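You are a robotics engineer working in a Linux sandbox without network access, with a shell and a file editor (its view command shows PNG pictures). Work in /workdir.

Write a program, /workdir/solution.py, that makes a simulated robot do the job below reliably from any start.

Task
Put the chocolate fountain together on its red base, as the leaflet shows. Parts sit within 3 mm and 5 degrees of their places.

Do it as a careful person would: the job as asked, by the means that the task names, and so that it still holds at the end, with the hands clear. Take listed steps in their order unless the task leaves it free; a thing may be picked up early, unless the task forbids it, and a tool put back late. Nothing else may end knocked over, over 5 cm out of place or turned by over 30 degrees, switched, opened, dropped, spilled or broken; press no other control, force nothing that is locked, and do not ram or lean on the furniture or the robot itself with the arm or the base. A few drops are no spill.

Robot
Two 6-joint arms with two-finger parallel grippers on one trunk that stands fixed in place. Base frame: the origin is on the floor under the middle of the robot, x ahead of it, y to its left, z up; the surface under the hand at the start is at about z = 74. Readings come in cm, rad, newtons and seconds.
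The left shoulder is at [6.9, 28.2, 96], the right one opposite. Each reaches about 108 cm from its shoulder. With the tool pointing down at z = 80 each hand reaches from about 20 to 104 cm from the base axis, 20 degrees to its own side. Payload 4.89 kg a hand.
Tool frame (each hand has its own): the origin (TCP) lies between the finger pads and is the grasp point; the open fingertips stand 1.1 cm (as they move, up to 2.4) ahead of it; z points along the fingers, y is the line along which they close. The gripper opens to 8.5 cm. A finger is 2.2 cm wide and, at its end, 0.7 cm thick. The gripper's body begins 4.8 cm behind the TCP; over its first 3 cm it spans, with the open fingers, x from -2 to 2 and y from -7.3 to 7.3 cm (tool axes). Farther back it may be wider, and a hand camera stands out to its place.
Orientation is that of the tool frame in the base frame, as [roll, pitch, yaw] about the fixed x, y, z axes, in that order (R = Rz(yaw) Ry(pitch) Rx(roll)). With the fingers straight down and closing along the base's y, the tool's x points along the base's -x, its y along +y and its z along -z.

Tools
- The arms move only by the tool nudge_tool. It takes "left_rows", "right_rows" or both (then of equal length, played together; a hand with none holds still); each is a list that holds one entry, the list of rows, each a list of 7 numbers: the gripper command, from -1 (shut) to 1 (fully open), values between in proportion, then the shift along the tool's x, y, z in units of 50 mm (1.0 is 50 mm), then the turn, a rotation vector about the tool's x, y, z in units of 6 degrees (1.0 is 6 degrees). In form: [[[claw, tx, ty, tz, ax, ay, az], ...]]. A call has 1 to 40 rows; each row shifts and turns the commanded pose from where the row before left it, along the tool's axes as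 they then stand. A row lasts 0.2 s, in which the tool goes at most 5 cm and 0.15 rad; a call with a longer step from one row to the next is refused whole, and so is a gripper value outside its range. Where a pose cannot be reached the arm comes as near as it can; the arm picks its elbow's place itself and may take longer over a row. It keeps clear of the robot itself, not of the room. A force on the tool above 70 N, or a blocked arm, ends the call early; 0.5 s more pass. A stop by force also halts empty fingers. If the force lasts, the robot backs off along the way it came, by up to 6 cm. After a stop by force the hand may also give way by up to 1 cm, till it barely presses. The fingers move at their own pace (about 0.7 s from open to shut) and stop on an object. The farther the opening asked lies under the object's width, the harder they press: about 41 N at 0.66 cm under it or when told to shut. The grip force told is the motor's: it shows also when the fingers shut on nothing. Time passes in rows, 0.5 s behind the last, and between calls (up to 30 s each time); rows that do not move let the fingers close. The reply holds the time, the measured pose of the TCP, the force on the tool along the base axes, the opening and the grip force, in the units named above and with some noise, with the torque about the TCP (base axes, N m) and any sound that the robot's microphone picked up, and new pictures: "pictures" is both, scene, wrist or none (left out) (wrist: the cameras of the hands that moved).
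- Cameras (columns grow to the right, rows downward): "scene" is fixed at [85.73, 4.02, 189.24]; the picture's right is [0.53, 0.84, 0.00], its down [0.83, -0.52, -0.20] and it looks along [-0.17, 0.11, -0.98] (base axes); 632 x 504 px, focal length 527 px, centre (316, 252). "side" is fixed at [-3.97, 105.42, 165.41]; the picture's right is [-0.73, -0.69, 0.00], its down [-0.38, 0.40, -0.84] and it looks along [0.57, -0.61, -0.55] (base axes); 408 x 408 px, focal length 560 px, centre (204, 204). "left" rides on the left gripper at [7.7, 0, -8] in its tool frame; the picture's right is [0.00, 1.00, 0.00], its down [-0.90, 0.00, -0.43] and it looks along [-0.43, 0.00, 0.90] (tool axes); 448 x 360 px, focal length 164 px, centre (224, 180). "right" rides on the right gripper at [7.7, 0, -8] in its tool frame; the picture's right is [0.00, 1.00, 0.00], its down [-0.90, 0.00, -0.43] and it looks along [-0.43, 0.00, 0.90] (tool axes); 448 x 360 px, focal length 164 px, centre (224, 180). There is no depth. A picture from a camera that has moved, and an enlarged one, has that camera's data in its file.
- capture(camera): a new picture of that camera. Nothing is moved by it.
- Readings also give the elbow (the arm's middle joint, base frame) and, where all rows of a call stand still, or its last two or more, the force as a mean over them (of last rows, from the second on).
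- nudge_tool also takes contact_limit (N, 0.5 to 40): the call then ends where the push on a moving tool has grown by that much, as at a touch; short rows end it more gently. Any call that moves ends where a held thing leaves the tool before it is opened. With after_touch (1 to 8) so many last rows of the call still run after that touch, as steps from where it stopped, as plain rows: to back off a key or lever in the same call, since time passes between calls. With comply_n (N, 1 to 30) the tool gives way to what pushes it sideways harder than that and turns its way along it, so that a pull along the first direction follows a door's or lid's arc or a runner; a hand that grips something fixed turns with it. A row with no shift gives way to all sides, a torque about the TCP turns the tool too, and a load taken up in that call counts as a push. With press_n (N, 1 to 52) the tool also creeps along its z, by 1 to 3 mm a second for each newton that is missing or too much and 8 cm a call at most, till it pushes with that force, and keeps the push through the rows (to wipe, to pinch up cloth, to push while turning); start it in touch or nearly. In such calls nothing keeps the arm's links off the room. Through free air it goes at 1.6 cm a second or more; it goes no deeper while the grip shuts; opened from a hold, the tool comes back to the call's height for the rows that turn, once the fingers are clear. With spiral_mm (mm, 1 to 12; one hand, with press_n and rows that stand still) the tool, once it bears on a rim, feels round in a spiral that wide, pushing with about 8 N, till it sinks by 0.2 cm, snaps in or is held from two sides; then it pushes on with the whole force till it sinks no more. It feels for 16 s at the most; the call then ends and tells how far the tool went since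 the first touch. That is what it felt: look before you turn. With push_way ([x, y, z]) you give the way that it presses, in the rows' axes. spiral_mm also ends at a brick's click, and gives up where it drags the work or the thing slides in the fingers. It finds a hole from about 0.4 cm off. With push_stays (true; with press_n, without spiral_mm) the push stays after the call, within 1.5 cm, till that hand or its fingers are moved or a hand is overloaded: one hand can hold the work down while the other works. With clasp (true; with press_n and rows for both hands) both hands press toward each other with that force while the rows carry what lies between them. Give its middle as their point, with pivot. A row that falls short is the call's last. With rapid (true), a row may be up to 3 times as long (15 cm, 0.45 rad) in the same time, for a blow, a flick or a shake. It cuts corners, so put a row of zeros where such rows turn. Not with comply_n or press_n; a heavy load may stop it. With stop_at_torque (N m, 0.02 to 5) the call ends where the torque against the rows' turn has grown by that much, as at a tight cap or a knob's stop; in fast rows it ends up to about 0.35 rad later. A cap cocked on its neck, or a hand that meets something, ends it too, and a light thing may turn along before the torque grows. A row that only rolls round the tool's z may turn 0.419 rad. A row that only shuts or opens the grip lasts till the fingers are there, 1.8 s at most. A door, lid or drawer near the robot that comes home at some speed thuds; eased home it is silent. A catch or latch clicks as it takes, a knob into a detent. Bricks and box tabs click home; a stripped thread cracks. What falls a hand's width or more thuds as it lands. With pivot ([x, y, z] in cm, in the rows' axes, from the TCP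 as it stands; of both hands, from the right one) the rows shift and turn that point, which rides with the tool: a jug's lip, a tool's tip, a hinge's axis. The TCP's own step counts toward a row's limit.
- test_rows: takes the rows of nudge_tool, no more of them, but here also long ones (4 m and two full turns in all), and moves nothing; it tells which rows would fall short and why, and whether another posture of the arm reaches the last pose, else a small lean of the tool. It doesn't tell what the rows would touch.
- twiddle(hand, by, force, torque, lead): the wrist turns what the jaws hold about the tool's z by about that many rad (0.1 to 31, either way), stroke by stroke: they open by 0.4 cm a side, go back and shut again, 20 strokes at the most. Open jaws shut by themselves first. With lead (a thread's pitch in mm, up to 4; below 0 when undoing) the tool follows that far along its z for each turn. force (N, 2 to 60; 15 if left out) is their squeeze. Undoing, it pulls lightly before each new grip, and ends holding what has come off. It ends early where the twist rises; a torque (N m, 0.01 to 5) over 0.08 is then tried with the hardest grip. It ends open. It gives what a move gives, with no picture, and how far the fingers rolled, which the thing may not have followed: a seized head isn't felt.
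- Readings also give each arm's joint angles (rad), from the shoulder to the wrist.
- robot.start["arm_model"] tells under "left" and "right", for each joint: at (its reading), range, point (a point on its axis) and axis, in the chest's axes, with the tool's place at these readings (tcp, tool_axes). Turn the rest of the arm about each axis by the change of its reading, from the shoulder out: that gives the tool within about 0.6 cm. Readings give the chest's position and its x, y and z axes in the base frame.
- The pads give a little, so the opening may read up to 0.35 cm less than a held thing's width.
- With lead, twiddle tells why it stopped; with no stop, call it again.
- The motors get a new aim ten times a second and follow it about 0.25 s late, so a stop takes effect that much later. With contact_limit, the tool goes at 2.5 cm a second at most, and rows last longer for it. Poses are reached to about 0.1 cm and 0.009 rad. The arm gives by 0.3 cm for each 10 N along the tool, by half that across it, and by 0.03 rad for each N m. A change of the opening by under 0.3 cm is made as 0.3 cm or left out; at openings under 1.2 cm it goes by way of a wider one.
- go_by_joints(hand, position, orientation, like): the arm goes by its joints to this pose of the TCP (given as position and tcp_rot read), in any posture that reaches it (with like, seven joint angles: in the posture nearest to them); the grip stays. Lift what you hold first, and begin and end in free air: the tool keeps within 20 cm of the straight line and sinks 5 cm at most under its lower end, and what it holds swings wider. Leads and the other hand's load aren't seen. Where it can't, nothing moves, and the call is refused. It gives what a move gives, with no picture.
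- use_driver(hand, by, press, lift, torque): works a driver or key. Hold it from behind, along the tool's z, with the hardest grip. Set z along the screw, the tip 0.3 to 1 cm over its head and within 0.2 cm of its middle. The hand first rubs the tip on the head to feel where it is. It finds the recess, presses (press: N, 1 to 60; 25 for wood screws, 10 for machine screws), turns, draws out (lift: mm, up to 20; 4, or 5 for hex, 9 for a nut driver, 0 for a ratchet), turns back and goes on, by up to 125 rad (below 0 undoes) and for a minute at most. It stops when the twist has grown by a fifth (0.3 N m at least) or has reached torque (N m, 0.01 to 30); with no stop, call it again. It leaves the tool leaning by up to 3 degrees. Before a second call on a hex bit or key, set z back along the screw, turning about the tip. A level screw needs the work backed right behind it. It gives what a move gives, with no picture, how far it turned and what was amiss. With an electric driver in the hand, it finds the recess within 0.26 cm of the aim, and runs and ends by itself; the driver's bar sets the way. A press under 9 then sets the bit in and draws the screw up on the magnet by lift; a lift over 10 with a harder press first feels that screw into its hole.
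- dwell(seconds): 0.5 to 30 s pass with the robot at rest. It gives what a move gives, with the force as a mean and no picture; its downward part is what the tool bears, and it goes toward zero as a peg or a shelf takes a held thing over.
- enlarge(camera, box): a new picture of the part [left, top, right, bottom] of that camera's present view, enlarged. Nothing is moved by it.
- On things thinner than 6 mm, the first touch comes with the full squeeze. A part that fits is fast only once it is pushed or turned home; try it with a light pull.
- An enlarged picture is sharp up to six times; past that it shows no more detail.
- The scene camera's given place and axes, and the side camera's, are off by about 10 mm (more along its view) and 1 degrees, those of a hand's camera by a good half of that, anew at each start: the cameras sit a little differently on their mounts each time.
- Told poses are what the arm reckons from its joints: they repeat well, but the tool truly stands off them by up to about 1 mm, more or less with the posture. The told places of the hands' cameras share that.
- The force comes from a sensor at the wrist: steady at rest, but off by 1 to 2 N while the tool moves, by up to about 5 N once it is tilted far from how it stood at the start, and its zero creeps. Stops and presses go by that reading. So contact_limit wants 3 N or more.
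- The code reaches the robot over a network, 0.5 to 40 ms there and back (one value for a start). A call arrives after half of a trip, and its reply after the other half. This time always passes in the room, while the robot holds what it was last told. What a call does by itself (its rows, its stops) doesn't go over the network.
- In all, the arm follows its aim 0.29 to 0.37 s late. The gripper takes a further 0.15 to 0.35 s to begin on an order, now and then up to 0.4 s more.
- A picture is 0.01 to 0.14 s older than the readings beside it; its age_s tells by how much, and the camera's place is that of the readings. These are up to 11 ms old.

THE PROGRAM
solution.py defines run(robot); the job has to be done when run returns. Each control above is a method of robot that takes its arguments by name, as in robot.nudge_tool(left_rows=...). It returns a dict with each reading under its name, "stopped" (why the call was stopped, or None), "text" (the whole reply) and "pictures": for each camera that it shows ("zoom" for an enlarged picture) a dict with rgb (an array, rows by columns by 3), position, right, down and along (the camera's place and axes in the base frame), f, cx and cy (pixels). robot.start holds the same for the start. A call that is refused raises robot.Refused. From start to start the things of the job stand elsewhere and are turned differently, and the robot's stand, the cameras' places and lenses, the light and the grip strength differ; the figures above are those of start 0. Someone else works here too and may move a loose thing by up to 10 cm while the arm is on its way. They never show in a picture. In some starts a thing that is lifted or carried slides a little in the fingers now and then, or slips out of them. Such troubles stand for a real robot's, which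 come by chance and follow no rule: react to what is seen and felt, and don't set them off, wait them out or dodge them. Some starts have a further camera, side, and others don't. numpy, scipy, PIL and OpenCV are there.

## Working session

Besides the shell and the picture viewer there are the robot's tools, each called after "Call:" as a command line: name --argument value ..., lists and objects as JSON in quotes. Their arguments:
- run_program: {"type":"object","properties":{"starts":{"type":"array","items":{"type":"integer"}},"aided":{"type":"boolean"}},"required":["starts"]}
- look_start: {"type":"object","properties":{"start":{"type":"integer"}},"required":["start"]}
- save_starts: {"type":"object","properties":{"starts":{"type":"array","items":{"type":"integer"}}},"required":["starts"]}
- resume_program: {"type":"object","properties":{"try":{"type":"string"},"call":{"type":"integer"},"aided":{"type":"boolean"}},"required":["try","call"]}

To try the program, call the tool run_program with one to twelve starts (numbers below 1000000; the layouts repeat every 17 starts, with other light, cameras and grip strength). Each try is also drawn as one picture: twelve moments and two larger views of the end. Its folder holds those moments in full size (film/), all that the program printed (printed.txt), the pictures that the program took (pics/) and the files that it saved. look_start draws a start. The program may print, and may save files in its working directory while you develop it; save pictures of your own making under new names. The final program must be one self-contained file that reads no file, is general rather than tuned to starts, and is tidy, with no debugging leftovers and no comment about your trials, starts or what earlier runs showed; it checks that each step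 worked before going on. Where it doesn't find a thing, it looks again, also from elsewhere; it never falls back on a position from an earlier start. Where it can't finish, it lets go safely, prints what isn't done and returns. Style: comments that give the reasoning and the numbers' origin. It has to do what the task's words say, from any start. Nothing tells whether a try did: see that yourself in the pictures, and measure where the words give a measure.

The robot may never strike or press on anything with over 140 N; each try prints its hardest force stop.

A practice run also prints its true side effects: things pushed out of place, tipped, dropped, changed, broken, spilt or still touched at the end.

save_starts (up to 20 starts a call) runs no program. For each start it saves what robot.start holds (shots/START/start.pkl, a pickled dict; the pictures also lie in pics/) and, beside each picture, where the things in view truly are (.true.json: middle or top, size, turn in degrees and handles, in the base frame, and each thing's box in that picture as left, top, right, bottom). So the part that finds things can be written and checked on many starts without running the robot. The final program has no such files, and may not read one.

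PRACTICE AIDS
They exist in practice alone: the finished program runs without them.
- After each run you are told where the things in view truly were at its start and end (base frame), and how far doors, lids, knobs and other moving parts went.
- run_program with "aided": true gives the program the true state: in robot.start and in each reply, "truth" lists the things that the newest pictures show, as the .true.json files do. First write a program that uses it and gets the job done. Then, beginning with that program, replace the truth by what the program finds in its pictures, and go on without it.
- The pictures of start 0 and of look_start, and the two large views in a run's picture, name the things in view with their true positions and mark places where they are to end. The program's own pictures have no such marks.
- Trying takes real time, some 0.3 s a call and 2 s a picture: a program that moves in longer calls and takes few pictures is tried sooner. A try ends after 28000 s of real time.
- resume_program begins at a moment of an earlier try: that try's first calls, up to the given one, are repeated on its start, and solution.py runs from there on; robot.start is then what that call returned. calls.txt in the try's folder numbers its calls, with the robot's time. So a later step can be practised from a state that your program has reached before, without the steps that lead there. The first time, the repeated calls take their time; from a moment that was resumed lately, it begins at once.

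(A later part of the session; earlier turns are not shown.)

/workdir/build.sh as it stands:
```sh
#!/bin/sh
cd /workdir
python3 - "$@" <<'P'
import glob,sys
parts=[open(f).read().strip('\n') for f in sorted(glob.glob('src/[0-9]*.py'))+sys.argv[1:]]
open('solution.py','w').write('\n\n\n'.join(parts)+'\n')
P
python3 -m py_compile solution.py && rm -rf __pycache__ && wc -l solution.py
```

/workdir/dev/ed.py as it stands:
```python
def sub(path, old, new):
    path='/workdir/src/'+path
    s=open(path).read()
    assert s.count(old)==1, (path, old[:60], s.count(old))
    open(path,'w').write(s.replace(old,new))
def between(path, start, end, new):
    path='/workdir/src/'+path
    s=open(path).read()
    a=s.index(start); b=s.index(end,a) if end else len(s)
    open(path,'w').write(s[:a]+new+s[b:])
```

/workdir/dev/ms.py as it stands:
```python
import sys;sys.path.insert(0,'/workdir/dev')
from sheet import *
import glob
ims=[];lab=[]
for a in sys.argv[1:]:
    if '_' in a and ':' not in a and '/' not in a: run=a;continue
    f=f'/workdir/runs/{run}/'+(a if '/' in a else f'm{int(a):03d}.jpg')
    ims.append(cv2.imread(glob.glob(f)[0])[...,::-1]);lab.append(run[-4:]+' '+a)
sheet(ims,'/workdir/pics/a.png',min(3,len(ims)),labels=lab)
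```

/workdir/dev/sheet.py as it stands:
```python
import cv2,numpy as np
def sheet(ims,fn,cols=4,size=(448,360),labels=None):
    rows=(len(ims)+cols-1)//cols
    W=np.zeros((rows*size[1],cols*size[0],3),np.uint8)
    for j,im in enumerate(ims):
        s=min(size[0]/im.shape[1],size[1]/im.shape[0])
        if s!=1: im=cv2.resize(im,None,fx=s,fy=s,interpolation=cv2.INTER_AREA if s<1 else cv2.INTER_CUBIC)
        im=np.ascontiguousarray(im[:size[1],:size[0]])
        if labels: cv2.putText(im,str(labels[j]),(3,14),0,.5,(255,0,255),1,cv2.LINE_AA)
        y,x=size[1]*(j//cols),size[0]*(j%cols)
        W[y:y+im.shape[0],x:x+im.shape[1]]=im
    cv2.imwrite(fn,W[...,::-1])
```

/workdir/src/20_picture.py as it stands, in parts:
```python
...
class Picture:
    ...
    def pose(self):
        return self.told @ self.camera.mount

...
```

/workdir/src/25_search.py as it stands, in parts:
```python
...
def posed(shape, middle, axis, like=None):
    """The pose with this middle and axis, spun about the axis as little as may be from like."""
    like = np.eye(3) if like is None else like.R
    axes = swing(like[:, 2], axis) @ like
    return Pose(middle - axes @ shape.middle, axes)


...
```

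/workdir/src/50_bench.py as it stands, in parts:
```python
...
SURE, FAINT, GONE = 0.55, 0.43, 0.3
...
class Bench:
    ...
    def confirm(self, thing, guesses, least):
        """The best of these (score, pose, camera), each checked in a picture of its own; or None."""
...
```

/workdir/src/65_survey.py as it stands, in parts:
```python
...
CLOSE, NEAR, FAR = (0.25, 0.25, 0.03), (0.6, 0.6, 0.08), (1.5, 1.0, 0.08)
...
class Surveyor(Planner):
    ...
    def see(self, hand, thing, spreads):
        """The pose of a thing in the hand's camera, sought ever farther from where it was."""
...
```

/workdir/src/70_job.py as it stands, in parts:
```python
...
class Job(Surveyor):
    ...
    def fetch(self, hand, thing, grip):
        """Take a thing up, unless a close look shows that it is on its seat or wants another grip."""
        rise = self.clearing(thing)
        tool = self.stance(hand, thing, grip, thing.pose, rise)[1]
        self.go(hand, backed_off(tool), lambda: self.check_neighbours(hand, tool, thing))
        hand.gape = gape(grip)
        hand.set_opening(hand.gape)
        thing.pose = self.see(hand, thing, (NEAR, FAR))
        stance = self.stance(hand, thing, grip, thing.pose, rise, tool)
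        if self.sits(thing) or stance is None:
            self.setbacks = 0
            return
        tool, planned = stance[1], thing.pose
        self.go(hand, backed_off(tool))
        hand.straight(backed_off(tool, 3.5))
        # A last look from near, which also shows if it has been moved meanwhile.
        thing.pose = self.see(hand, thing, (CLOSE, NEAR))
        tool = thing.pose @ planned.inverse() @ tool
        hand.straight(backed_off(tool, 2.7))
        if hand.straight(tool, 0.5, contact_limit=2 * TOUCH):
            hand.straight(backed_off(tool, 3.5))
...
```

```bash
cd /workdir/dev; python3 - <<'E'
from ed import *
sub('70_job.py','''        thing.pose = self.see(hand, thing, (NEAR, FAR))
        stance = self.stance(hand, thing, grip, thing.pose, rise, tool)
''','''        thing.pose = self.see(hand, thing, (NEAR, FAR))
        if thing.fell:      # from afar its two ends may have been mixed up
            poses = thing.pose, posed(thing.shape, thing.middle, -thing.pose.z)
            thing.pose = self.confirm(thing, [(0, pose, hand.camera) for pose in poses], SURE) or thing.pose
        stance = self.stance(hand, thing, grip, thing.pose, rise, tool)
''')
E
cd ..; ./build.sh dev/debug.py
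```

```text
2086 solution.py
```

Call:
run_program --starts '[129,130,131,132,133,134,135,136,137,138,139,140]'

```text
start 129: the program ran to its end; ended at 417 s after 275 calls; force stops 0; side effects: none; picture: runs/016_start129/film.png
truly, at the start (base frame, cm): fountain base middle [68.6, 9.8, 80.5], turned -82.0 degrees; fountain basin middle [64.9, -11.6, 76.6], turned 7.0 degrees; spiral auger middle [59.0, -25.0, 83.4], turned -90.0 degrees; fountain column middle [80.3, -21.8, 83.8], turned -93.0 degrees; large fountain tier middle [72.4, 28.3, 77.2], turned 80.0 degrees; medium fountain tier middle [60.5, 43.5, 77.0], turned -90.0 degrees; small fountain tier middle [48.7, 28.5, 76.4], turned -142.0 degrees; fountain crown middle [74.5, 45.0, 76.7], turned -90.0 degrees; fountain leaflet middle [92.8, 40.9, 87.3], turned -90.0 degrees; blue fountain board middle [66.5, 10.0, 75.8], turned -90.0 degrees
truly, at the end (base frame, cm): fountain base middle [68.6, 9.8, 80.5], turned -81.0 degrees; fountain basin middle [68.6, 9.8, 83.6], turned 83.0 degrees; spiral auger middle [68.6, 9.8, 91.6], turned -70.0 degrees; fountain column middle [68.7, 9.8, 91.2], turned -93.0 degrees; large fountain tier middle [68.8, 9.8, 88.2], turned 64.0 degrees; medium fountain tier middle [68.7, 9.8, 92.6], turned -105.0 degrees; small fountain tier middle [68.7, 9.7, 96.7], turned -82.0 degrees; fountain crown middle [68.8, 9.8, 100.6], turned -120.0 degrees
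The fountain is put together.

start 130: the program ran to its end; ended at 502 s after 298 calls; force stops 0; side effects: none; picture: runs/016_start130/film.png
truly, at the start (base frame, cm): fountain base middle [70.8, 12.7, 80.5], turned -173.0 degrees; fountain basin middle [68.5, -6.5, 76.6], turned -90.0 degrees; spiral auger middle [59.0, -20.0, 83.4], turned -90.0 degrees; fountain column middle [96.5, -7.5, 76.2], turned 72.0 degrees; large fountain tier middle [72.0, 35.0, 77.2], turned -90.0 degrees; medium fountain tier middle [60.5, 48.5, 77.0], turned -90.0 degrees; small fountain tier middle [55.0, 26.1, 76.8], turned -108.0 degrees; fountain crown middle [75.3, 53.0, 76.7], turned 51.0 degrees; blue fountain board middle [66.5, 15.0, 75.8], turned -90.0 degrees
truly, at the end (base frame, cm): fountain base middle [70.8, 12.7, 80.5], turned -173.0 degrees; fountain basin middle [70.8, 12.7, 83.6], turned -75.0 degrees; spiral auger middle [70.8, 12.7, 91.6], turned -74.0 degrees; fountain column middle [70.8, 12.8, 91.2], turned -141.0 degrees; large fountain tier middle [70.8, 12.7, 88.2], turned -90.0 degrees; medium fountain tier middle [70.8, 12.7, 92.6], turned -119.0 degrees; small fountain tier middle [70.8, 12.8, 96.7], turned -108.0 degrees; fountain crown middle [70.9, 12.8, 100.6], turned 20.0 degrees
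The fountain is put together.

start 131: the program ran to its end; ended at 508 s after 343 calls; force stops 0; side effects: none; picture: runs/016_start131/film.png
truly, at the start (base frame, cm): fountain base middle [84.0, 1.4, 80.5], turned -86.0 degrees; fountain basin middle [73.4, -20.7, 76.6], turned 166.0 degrees; spiral auger middle [69.0, -35.0, 83.4], turned -90.0 degrees; fountain column middle [90.0, -37.3, 83.8], turned -123.0 degrees; large fountain tier middle [82.0, 20.0, 77.2], turned -90.0 degrees; medium fountain tier middle [73.1, 37.5, 77.0], turned -83.0 degrees; small fountain tier middle [60.4, 18.3, 76.7], turned 18.0 degrees; fountain crown middle [88.4, 38.0, 76.7], turned -161.0 degrees; blue fountain board middle [76.5, 0.0, 75.8], turned -90.0 degrees
truly, at the end (base frame, cm): fountain base middle [84.0, 1.4, 80.5], turned -86.0 degrees; fountain basin middle [84.0, 1.4, 83.6], turned -133.0 degrees; spiral auger middle [84.0, 1.4, 91.6], turned -27.0 degrees; fountain column middle [84.1, 1.4, 91.2], turned -89.0 degrees; large fountain tier middle [84.1, 1.4, 88.2], turned -74.0 degrees; medium fountain tier middle [84.0, 1.4, 92.6], turned -83.0 degrees; small fountain tier middle [84.1, 1.4, 96.7], turned 107.0 degrees; fountain crown middle [84.0, 1.5, 100.6], turned -175.0 degrees
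Setback: the column slipped out of the fingers.
Setback: the large tier slipped out of the fingers.
The fountain is put together.

start 132: the program ran to its end; ended at 428 s after 277 calls; force stops 0; side effects: none; picture: runs/016_start132/film.png
truly, at the start (base frame, cm): fountain base middle [72.2, 4.0, 80.5], turned 87.0 degrees; fountain basin middle [78.5, -16.5, 76.6], turned -90.0 degrees; spiral auger middle [69.0, -30.0, 83.4], turned -90.0 degrees; fountain column middle [83.1, -34.6, 83.8], turned 97.0 degrees; large fountain tier middle [82.0, 25.0, 77.2], turned -90.0 degrees; medium fountain tier middle [70.5, 38.5, 77.0], turned -90.0 degrees; small fountain tier middle [65.0, 19.3, 76.8], turned -68.0 degrees; fountain crown middle [80.4, 44.7, 76.7], turned 5.0 degrees; blue fountain board middle [76.5, 5.0, 75.8], turned -90.0 degrees
truly, at the end (base frame, cm): fountain base middle [72.2, 4.0, 80.5], turned 87.0 degrees; fountain basin middle [72.3, 4.0, 83.6], turned -60.0 degrees; spiral auger middle [72.3, 4.0, 91.6], turned -59.0 degrees; fountain column middle [72.3, 4.0, 91.2], turned 68.0 degrees; large fountain tier middle [72.4, 4.0, 88.2], turned -105.0 degrees; medium fountain tier middle [72.3, 4.0, 92.6], turned -105.0 degrees; small fountain tier middle [72.3, 4.0, 96.7], turned -69.0 degrees; fountain crown middle [72.3, 4.1, 100.6], turned 5.0 degrees
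The fountain is put together.

start 133: the program ran to its end; ended at 479 s after 320 calls; force stops 0; side effects: none; picture: runs/016_start133/film.png
truly, at the start (base frame, cm): fountain base middle [69.8, 11.1, 80.5], turned 9.0 degrees; fountain basin middle [70.8, -10.0, 76.6], turned -5.0 degrees; spiral auger middle [59.0, -25.0, 83.4], turned -90.0 degrees; fountain column middle [78.4, -44.8, 76.3], turned 176.0 degrees; large fountain tier middle [72.0, 30.0, 77.2], turned -90.0 degrees; medium fountain tier middle [61.5, 47.0, 77.0], turned -32.0 degrees; small fountain tier middle [53.0, 27.4, 76.8], turned 167.0 degrees; fountain crown middle [77.9, 42.0, 76.7], turned -119.0 degrees; fountain leaflet middle [93.0, 39.0, 87.3], turned -90.0 degrees; blue fountain board middle [66.5, 10.0, 75.8], turned -90.0 degrees
truly, at the end (base frame, cm): fountain base middle [69.8, 11.1, 80.5], turned 9.0 degrees; fountain basin middle [69.7, 11.1, 83.6], turned -20.0 degrees; spiral auger middle [69.8, 11.1, 91.6], turned -117.0 degrees; fountain column middle [69.6, 11.1, 91.2], turned -73.0 degrees; large fountain tier middle [69.7, 11.0, 88.2], turned -75.0 degrees; medium fountain tier middle [69.6, 11.0, 92.6], turned -61.0 degrees; small fountain tier middle [69.6, 11.1, 96.7], turned 152.0 degrees; fountain crown middle [69.7, 11.1, 100.6], turned -134.0 degrees
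Setback: the small tier has been moved.
Setback: the small tier has been moved.
The fountain is put together.

start 134: the program ran to its end; ended at 522 s after 331 calls; force stops 0; side effects: none; picture: runs/016_start134/film.png
truly, at the start (base frame, cm): fountain base middle [69.9, 12.6, 80.5], turned -116.0 degrees; fountain basin middle [67.9, -10.5, 76.6], turned -91.0 degrees; spiral auger middle [58.1, -23.9, 83.4], turned -91.0 degrees; fountain column middle [95.3, -23.0, 76.2], turned 89.0 degrees; large fountain tier middle [72.0, 30.9, 77.2], turned -91.0 degrees; medium fountain tier middle [60.7, 44.6, 77.0], turned -91.0 degrees; small fountain tier middle [55.1, 30.1, 76.8], turned -178.0 degrees; fountain crown middle [72.6, 46.0, 76.7], turned -56.0 degrees; fountain leaflet middle [93.6, 38.9, 87.3], turned -89.0 degrees; blue fountain board middle [66.2, 11.0, 75.8], turned -91.0 degrees
truly, at the end (base frame, cm): fountain base middle [69.9, 12.6, 80.5], turned -116.0 degrees; fountain basin middle [69.9, 12.5, 83.6], turned -76.0 degrees; spiral auger middle [69.9, 12.6, 91.6], turned -75.0 degrees; fountain column middle [69.9, 12.6, 91.2], turned 76.0 degrees; large fountain tier middle [69.9, 12.5, 88.2], turned -91.0 degrees; medium fountain tier middle [69.8, 12.6, 92.6], turned -166.0 degrees; small fountain tier middle [69.8, 12.6, 96.7], turned 174.0 degrees; fountain crown middle [69.8, 12.5, 100.6], turned -101.0 degrees
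Setback: the medium tier slipped out of the fingers.
The fountain is put together.

start 135: the program ran to its end; ended at 450 s after 293 calls; force stops 0; side effects: none; picture: runs/016_start135/film.png
truly, at the start (base frame, cm): fountain base middle [76.5, 10.0, 80.5], turned -90.0 degrees; fountain basin middle [78.5, -11.5, 76.6], turned -90.0 degrees; spiral auger middle [69.0, -25.0, 83.4], turned -90.0 degrees; fountain column middle [86.1, -25.8, 83.8], turned -7.0 degrees; large fountain tier middle [82.4, 25.9, 77.2], turned -90.0 degrees; medium fountain tier middle [70.5, 43.5, 77.0], turned -90.0 degrees; small fountain tier middle [57.7, 24.8, 76.4], turned 110.0 degrees; fountain crown middle [81.1, 47.8, 76.7], turned 162.0 degrees; blue fountain board middle [76.5, 10.0, 75.8], turned -90.0 degrees
truly, at the end (base frame, cm): fountain base middle [76.5, 10.0, 80.5], turned -90.0 degrees; fountain basin middle [76.5, 10.0, 83.6], turned -60.0 degrees; spiral auger middle [76.5, 10.0, 91.6], turned -32.0 degrees; fountain column middle [76.5, 10.0, 91.2], turned 38.0 degrees; large fountain tier middle [76.5, 9.9, 88.2], turned -90.0 degrees; medium fountain tier middle [76.5, 10.0, 92.6], turned -120.0 degrees; small fountain tier middle [76.5, 10.0, 96.7], turned -175.0 degrees; fountain crown middle [76.5, 9.9, 100.6], turned 147.0 degrees
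Setback: the column does not sit right.
The fountain is put together.

start 136: the program ran to its end; ended at 530 s after 345 calls; force stops 0; side effects: none; picture: runs/016_start136/film.png
truly, at the start (base frame, cm): fountain base middle [71.5, 10.0, 80.5], turned -90.0 degrees; fountain basin middle [73.5, -11.5, 76.6], turned -90.0 degrees; spiral auger middle [64.0, -25.0, 83.4], turned -90.0 degrees; fountain column middle [79.5, -28.5, 83.8], turned 165.0 degrees; large fountain tier middle [77.0, 30.0, 77.2], turned -90.0 degrees; medium fountain tier middle [65.5, 43.5, 77.0], turned -90.0 degrees; small fountain tier middle [56.0, 26.4, 76.8], turned -171.0 degrees; fountain crown middle [78.5, 51.7, 76.7], turned -131.0 degrees; blue fountain board middle [71.5, 10.0, 75.8], turned -90.0 degrees
truly, at the end (base frame, cm): fountain base middle [71.5, 10.0, 80.5], turned -90.0 degrees; fountain basin middle [71.5, 10.0, 83.6], turned -45.0 degrees; spiral auger middle [71.5, 10.0, 91.6], turned -28.0 degrees; fountain column middle [71.5, 10.0, 91.2], turned -179.0 degrees; large fountain tier middle [71.5, 10.0, 88.2], turned -105.0 degrees; medium fountain tier middle [71.5, 10.0, 92.6], turned -105.0 degrees; small fountain tier middle [71.6, 10.1, 96.7], turned -112.0 degrees; fountain crown middle [71.5, 10.0, 100.6], turned 144.0 degrees
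Setback: the auger slipped out of the fingers.
Setback: the crown slipped out of the fingers.
The fountain is put together.

start 137: the program ran to its end; ended at 446 s after 280 calls; force stops 0; side effects: none; picture: runs/016_start137/film.png
truly, at the start (base frame, cm): fountain base middle [64.6, 12.7, 80.5], turned 87.0 degrees; fountain basin middle [61.1, -8.5, 76.6], turned 180.0 degrees; spiral auger middle [56.8, -25.1, 83.4], turned -91.0 degrees; fountain column middle [77.0, -11.9, 83.8], turned -155.0 degrees; large fountain tier middle [70.8, 29.6, 77.2], turned -91.0 degrees; medium fountain tier middle [60.7, 48.2, 77.0], turned -117.0 degrees; small fountain tier middle [48.7, 30.7, 76.6], turned 110.0 degrees; fountain crown middle [76.3, 53.0, 76.3], turned 78.0 degrees; blue fountain board middle [64.9, 9.7, 75.8], turned -91.0 degrees
truly, at the end (base frame, cm): fountain base middle [64.6, 12.7, 80.5], turned 87.0 degrees; fountain basin middle [64.6, 12.7, 83.6], turned -165.0 degrees; spiral auger middle [64.5, 12.7, 91.6], turned -63.0 degrees; fountain column middle [64.5, 12.7, 91.2], turned -139.0 degrees; large fountain tier middle [64.5, 12.7, 88.2], turned -106.0 degrees; medium fountain tier middle [64.5, 12.7, 92.6], turned -147.0 degrees; small fountain tier middle [64.5, 12.7, 96.7], turned 156.0 degrees; fountain crown middle [64.5, 12.8, 100.6], turned 32.0 degrees
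The fountain is put together.

start 138: the program ran to its end; ended at 436 s after 281 calls; force stops 0; side effects: none; picture: runs/016_start138/film.png
truly, at the start (base frame, cm): fountain base middle [68.5, 3.3, 80.5], turned -178.0 degrees; fountain basin middle [63.5, -16.5, 76.6], turned -90.0 degrees; spiral auger middle [54.0, -30.0, 83.4], turned -90.0 degrees; fountain column middle [59.6, -51.1, 76.3], turned 5.0 degrees; large fountain tier middle [65.6, 22.8, 77.2], turned -175.0 degrees; medium fountain tier middle [55.5, 45.7, 77.0], turned -118.0 degrees; small fountain tier middle [49.9, 25.8, 76.8], turned 89.0 degrees; fountain crown middle [72.7, 45.9, 76.7], turned 62.0 degrees; blue fountain board middle [61.5, 5.0, 75.8], turned -90.0 degrees; fountain leaflet middle [89.4, 36.1, 87.3], turned -90.0 degrees
truly, at the end (base frame, cm): fountain base middle [68.5, 3.3, 80.5], turned -178.0 degrees; fountain basin middle [68.5, 3.3, 83.6], turned -15.0 degrees; spiral auger middle [68.5, 3.3, 91.6], turned -64.0 degrees; fountain column middle [68.5, 3.3, 91.2], turned 68.0 degrees; large fountain tier middle [68.5, 3.3, 88.2], turned -160.0 degrees; medium fountain tier middle [68.6, 3.3, 92.6], turned -149.0 degrees; small fountain tier middle [68.5, 3.3, 96.7], turned 89.0 degrees; fountain crown middle [68.5, 3.3, 100.6], turned 31.0 degrees
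The fountain is put together.

start 139: the program ran to its end; ended at 513 s after 337 calls; force stops 0; side effects: none; picture: runs/016_start139/film.png
truly, at the start (base frame, cm): fountain base middle [66.6, 16.4, 80.5], turned 38.0 degrees; fountain basin middle [68.0, -6.2, 76.6], turned -91.0 degrees; spiral auger middle [58.3, -19.6, 83.4], turned -91.0 degrees; fountain column middle [88.7, -39.0, 76.3], turned 23.0 degrees; large fountain tier middle [71.9, 35.3, 77.2], turned -91.0 degrees; medium fountain tier middle [60.6, 48.9, 77.0], turned -91.0 degrees; small fountain tier middle [59.0, 37.1, 76.8], turned -176.0 degrees; fountain crown middle [77.8, 59.7, 75.7], turned -48.0 degrees; blue fountain board middle [66.2, 15.3, 75.8], turned -91.0 degrees
truly, at the end (base frame, cm): fountain base middle [66.6, 16.4, 80.5], turned 38.0 degrees; fountain basin middle [66.6, 16.4, 83.6], turned -65.0 degrees; spiral auger middle [66.6, 16.4, 91.6], turned -65.0 degrees; fountain column middle [66.6, 16.4, 91.2], turned 41.0 degrees; large fountain tier middle [66.5, 16.4, 88.2], turned -106.0 degrees; medium fountain tier middle [66.5, 16.4, 92.6], turned -121.0 degrees; small fountain tier middle [66.6, 16.4, 96.7], turned -176.0 degrees; fountain crown middle [66.6, 16.5, 100.6], turned -78.0 degrees
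Setback: the basin slipped out of the fingers.
Setback: the basin slipped out of the fingers.
The fountain is put together.

start 140: the program ran to its end; ended at 442 s after 282 calls; force stops 0; side effects: none; picture: runs/016_start140/film.png
truly, at the start (base frame, cm): fountain base middle [73.0, 9.6, 80.5], turned 74.0 degrees; fountain basin middle [73.7, -12.8, 76.6], turned -90.0 degrees; spiral auger middle [64.2, -26.3, 83.4], turned -90.0 degrees; fountain column middle [74.6, -28.4, 83.8], turned 28.0 degrees; large fountain tier middle [77.1, 28.8, 77.2], turned -90.0 degrees; medium fountain tier middle [66.6, 51.2, 77.0], turned -62.0 degrees; small fountain tier middle [54.9, 22.8, 76.6], turned -27.0 degrees; fountain crown middle [82.1, 43.4, 76.7], turned 83.0 degrees; blue fountain board middle [71.6, 8.7, 75.8], turned -90.0 degrees; fountain leaflet middle [98.0, 39.0, 87.3], turned -90.0 degrees
truly, at the end (base frame, cm): fountain base middle [73.0, 9.6, 80.5], turned 74.0 degrees; fountain basin middle [73.0, 9.6, 83.6], turned -45.0 degrees; spiral auger middle [73.0, 9.6, 91.6], turned -24.0 degrees; fountain column middle [73.1, 9.7, 91.2], turned 74.0 degrees; large fountain tier middle [73.1, 9.7, 88.2], turned -104.0 degrees; medium fountain tier middle [73.1, 9.7, 92.6], turned -93.0 degrees; small fountain tier middle [73.1, 9.7, 96.7], turned 33.0 degrees; fountain crown middle [73.1, 9.7, 100.6], turned 68.0 degrees
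The fountain is put together.
```

```bash
cd /workdir; grep -n "has been moved" -B5 runs/016_start133/log.txt | grep -v rows | cut -c1-170; grep "small tier s=" runs/016_start133/log.txt | cut -c1-150 | head -12; grep -n "not sit right" -B12 -A22 runs/016_start135/log.txt | cut -c1-200 | grep -v "scene \(large\|medium\|small\|crown\)"
```

```text
73-[  84.9 c79]   plan: left 40 3.2 None cpu 0.9
74-[  84.9 c79] FETCH left basin 
76-[ 102.0 c80] CHECK_NEIGHBOURS left  basin
77-[ 102.0 c81]   m045 scene small tier s=0.24 n=218 sp=0.6 mid=[53.06 27.38 76.84] d=[-0.   -0.   -0.01] ax=[  0.31  -0.26 100.  ]
78:[ 102.0 c81] MISHAP in check_neighbours the small tier has been moved
79:[ 102.0 c81] MISHAP in fetch the small tier has been moved
--
94-[ 108.7 c92]   plan: left 40 3.2 None cpu 0.9
95-[ 108.7 c92] FETCH left basin 
97-[ 121.9 c93] CHECK_NEIGHBOURS left  basin
98-[ 121.9 c94]   m054 scene small tier s=0.23 n=217 sp=0.6 mid=[53.07 27.39 76.85] d=[0. 0. 0.] ax=[ 0.69  1.09 99.99]
99:[ 121.9 c94] MISHAP in check_neighbours the small tier has been moved
100:[ 121.9 c94] MISHAP in fetch the small tier has been moved
[  84.9 c76]   m041 scene small tier s=0.98 n=217 sp=0.5 mid=[53.05 27.38 76.88] d=[-0.22 -0.21  0.62] ax=[  0.55  -0.14 100.  ]
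[ 102.0 c81]   m045 scene small tier s=0.24 n=218 sp=0.6 mid=[53.06 27.38 76.84] d=[-0.   -0.   -0.01] ax=[  0.31  -0.26 100.  ]
[ 108.7 c89]   m050 scene small tier s=0.98 n=218 sp=0.25 mid=[53.07 27.39 76.83] d=[ 0.01  0.01 -0.02] ax=[  0.36  -0.27 100.  ]
[ 121.9 c94]   m054 scene small tier s=0.23 n=217 sp=0.6 mid=[53.07 27.39 76.85] d=[0. 0. 0.] ax=[ 0.69  1.09 99.99]
[ 128.6 c102]   m059 scene small tier s=0.98 n=217 sp=0.25 mid=[53.05 27.37 76.89] d=[-0.01 -0.01  0.04] ax=[  0.53  -0.13 100.  ]
[ 399.9 c265]   m119 left small tier s=0.97 n=285 sp=0.6 mid=[53.15 27.41 76.83] d=[ 0.09  0.02 -0.02] ax=[  0.19  -0.17 100.  ]
[ 402.1 c267]   m120 left small tier s=0.97 n=325 sp=0.25 mid=[53.13 27.41 76.81] d=[-0.03 -0.01 -0.04] ax=[  0.16  -0.08 100.  ]
[ 410.5 c272]   m121 left small tier s=0.95 n=248 sp=0.25 mid=[53.27 27.32 81.82] d=[ 0.18 -0.09 -0.01] ax=[ -0.44  -0.17 100.  ]
[ 415.4 c275]   m123 left small tier s=0.89 n=251 sp=0.25 mid=[ 69.8   11.1  104.69] d=[-0.01  0.02  0.02] ax=[  0.28   0.37 100.  ]
[ 420.4 c279]   m125 left small tier s=0.87 n=250 sp=0.25 mid=[ 69.8   11.06 101.3 ] d=[ 0.01 -0.01 -0.04] ax=[  0.3    0.55 100.  ]
[ 432.8 c288]   m127 left small tier s=0.93 n=262 sp=0.25 mid=[69.77 11.1  96.74] d=[-0.02  0.03  0.02] ax=[  0.27  -0.06 100.  ]
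174-[ 226.9 c151]   m072 right column s=0.92 n=241 sp=0.25 mid=[76.51 10.05 95.37] d=[ 0.02 -0.01  0.03] ax=[ -0.48  -0.37 100.  ]
175-[ 226.9 c152]   m073 right basin s=0.86 n=361 sp=0.15 mid=[76.46 10.09 83.63] d=[-0.02 -0.04  0.02] ax=[ -0.   0. 100.]
176-[ 229.2 c153]    right 3 rows  at [ 75.48   9.96 102.97] off [ 0.06 -0.71 -0.23]mm rot [-0.    0.17 -4.34] F [ 0.2 -0.5 -1.2] open 3.05  miss [  0.23   0.31 -32.62]
177-[ 229.2 c153] SLIDE_ON right
178-[ 230.7 c154]    right 4 rows  at [ 75.53   9.96 102.16] off [ 0.33 -1.02 -0.21]mm rot [-0.    0.17 -4.34] F [ 0.1 -0.8 -0.9] open 3.05  miss [ -0.27   0.31 -24.52]
179-[ 232.7 c155]    right 7 rows {'contact_limit': 8.0} at [ 75.49   9.97 100.13] off [-0.07 -0.92  0.02]mm rot [-0.    0.17 -4.34] F [ 0.5 -0.7 -1.1] open 3.05  miss [ 0.13  0.21 -4.22]
180-[ 234.4 c156]    STOPPED stopped in row 6 (right hand): the force on the tool changed by as much as was asked; the commanded pose now lies on the row's line, as far along as the tool got
181-[ 234.4 c156]    right 9 rows {'contact_limit': 4.0} at [75.55  9.99 99.72] off [ 0.53 -0.72  7.92]mm rot [ 1.01 -0.84 -5.74] F [ 0.5 -0.5  0.3] open 3.05 stopped in row 6 (right h miss [-0.64 -0.
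182-[ 235.6 c157]    right 1 rows  at [75.55  9.99 99.72] off [0. 0. 0.]mm rot [0. 0. 0.] F [ 0.1 -0.9  0.3] open 5.05  
183-[ 237.2 c158]    right 5 rows  at [ 75.03   9.97 101.65] off [ 0.06 -0.28  0.  ]mm rot [0. 0. 0.] F [ 0.4 -0.8 -0.2] open 5.05  
184-[ 239.1 c159]    right 6 rows  at [ 73.11  10.01 108.38] off [-0.74 -0.15 -0.23]mm rot [0. 0. 0.] F [ 0.2 -1.   0. ] open 5.00  
185-[ 239.1 c160]   m074 right column s=0.98 n=203 sp=0.25 mid=[76.93 10.1  91.26] d=[ 0.46  0.04 -0.02] ax=[-5.71 -0.44 99.84]
186:[ 239.1 c160] MISHAP in seat the column does not sit right
187-[ 239.1 c160] RECOVER
188-[ 239.1 c160] SURVEY
189-[ 239.1 c160] PARK
190-[ 247.3 c161]    right 33 rows  at [ 30.14 -62.04 112.22] off [ 1.4 -0.4  2.2]mm rot [-3.79 -2.04  1.4 ] F [ 0.8 -0.3  0.1] open 5.00  
191-[ 247.3 c162] FIND_STACK 
192-[ 247.3 c164]   m075 scene basin s=0.90 n=713 sp=0.5 mid=[76.45  9.98 83.68] d=[-0.26  0.01  0.06] ax=[ -0.02  -0.28 100.  ]
193-[ 247.3 c165]   m076 scene auger s=0.57 n=23 sp=0.25 mid=[76.52  9.95 91.66] d=[-0.05  0.07 -0.01] ax=[ -0.62   0.2  100.  ]
197-[ 247.3 c169]   m080 scene column s=0.94 n=341 sp=0.25 mid=[76.47  9.95 91.2 ] d=[-0.46 -0.14 -0.07] ax=[ -0.18  -0.22 100.  ]
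199-[ 247.3 c170] PLAN column
200-[ 247.3 c170]   plan: left -10 3.02 None cpu 2.9
201-[ 247.3 c170] FETCH left column 
202-[ 261.0 c171]    left 22 rows  at [ 75.5   10.59 108.34] off [ 2.01  1.15 -2.22]mm rot [ 6.73 -2.15  7.03] F [-0.4  0.6 -0.2] open 8.53  
203-[ 261.0 c171] CHECK_NEIGHBOURS left  column
205-[ 263.2 c173]    left 5 rows  at [ 75.51  10.61 108.34] off [ 2.11  1.35 -2.22]mm rot [ 6.73 -2.15  7.03] F [-0.5  0.5 -0.1] open 8.53  
206-[ 264.8 c174]    left 1 rows  at [ 75.51  10.61 108.34] off [ 2.11  1.35 -2.22]mm rot [ 6.73 -2.15  7.03] F [-0.4  0.3 -0.2] open 5.05  
207-[ 264.8 c175]   m083 left column s=0.93 n=325 sp=0.6 mid=[76.54  9.98 91.23] d=[-0.4  -0.12 -0.04] ax=[ -0.32  -0.   100.  ]
208-[ 264.8 c175] PLAN large tier
```

```bash
cd /workdir; python3 dev/ms.py 016_start133 45 54; cp pics/a.png pics/b.png; python3 dev/ms.py 016_start135 74 83; python3 -c "
import cv2,numpy as np
a,b=cv2.imread('pics/b.png'),cv2.imread('pics/a.png');cv2.imwrite('pics/a.png',np.hstack([a[:360,:448],b[:360,:896]]))"; sed -n 101,110p runs/016_start133/log.txt | cut -c1-100; grep -n "c9[4-9]\]\|c10[0-9]\]" runs/016_start133/log.txt | grep "PLAN\|plan\|LOOK\|CHECK" | cut -c1-120
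```

```text
[ 121.9 c94] RECOVER
[ 121.9 c94] SURVEY
[ 121.9 c94] PARK
[ 128.6 c95]    left 26 rows  at [ 30.    62.09 112.01] off [0.  0.9 0.1]mm rot [-0.82 -4.61 -0.41] 
[ 128.6 c96] FIND_STACK 
[ 128.6 c98]   m055 scene base s=0.76 n=395 sp=0.5 mid=[70.04 11.19 80.45] d=[-0.25 -0.16 -0.1 ] ax=
[ 128.6 c99]   m056 scene basin s=0.93 n=831 sp=0.25 mid=[71.11 -9.93 76.5 ] d=[ 0.04  0.01 -0.09] a
[ 128.6 c100]   m057 scene large tier s=0.99 n=297 sp=0.25 mid=[72.07 30.12 77.14] d=[ 0.01  0.01 -0
[ 128.6 c101]   m058 scene medium tier s=0.97 n=255 sp=0.25 mid=[61.44 47.06 77.04] d=[ 0.    0.   -
[ 128.6 c102]   m059 scene small tier s=0.98 n=217 sp=0.25 mid=[53.05 27.37 76.89] d=[-0.01 -0.01  0
114:[ 128.6 c105] LOOK_FOR basin
```

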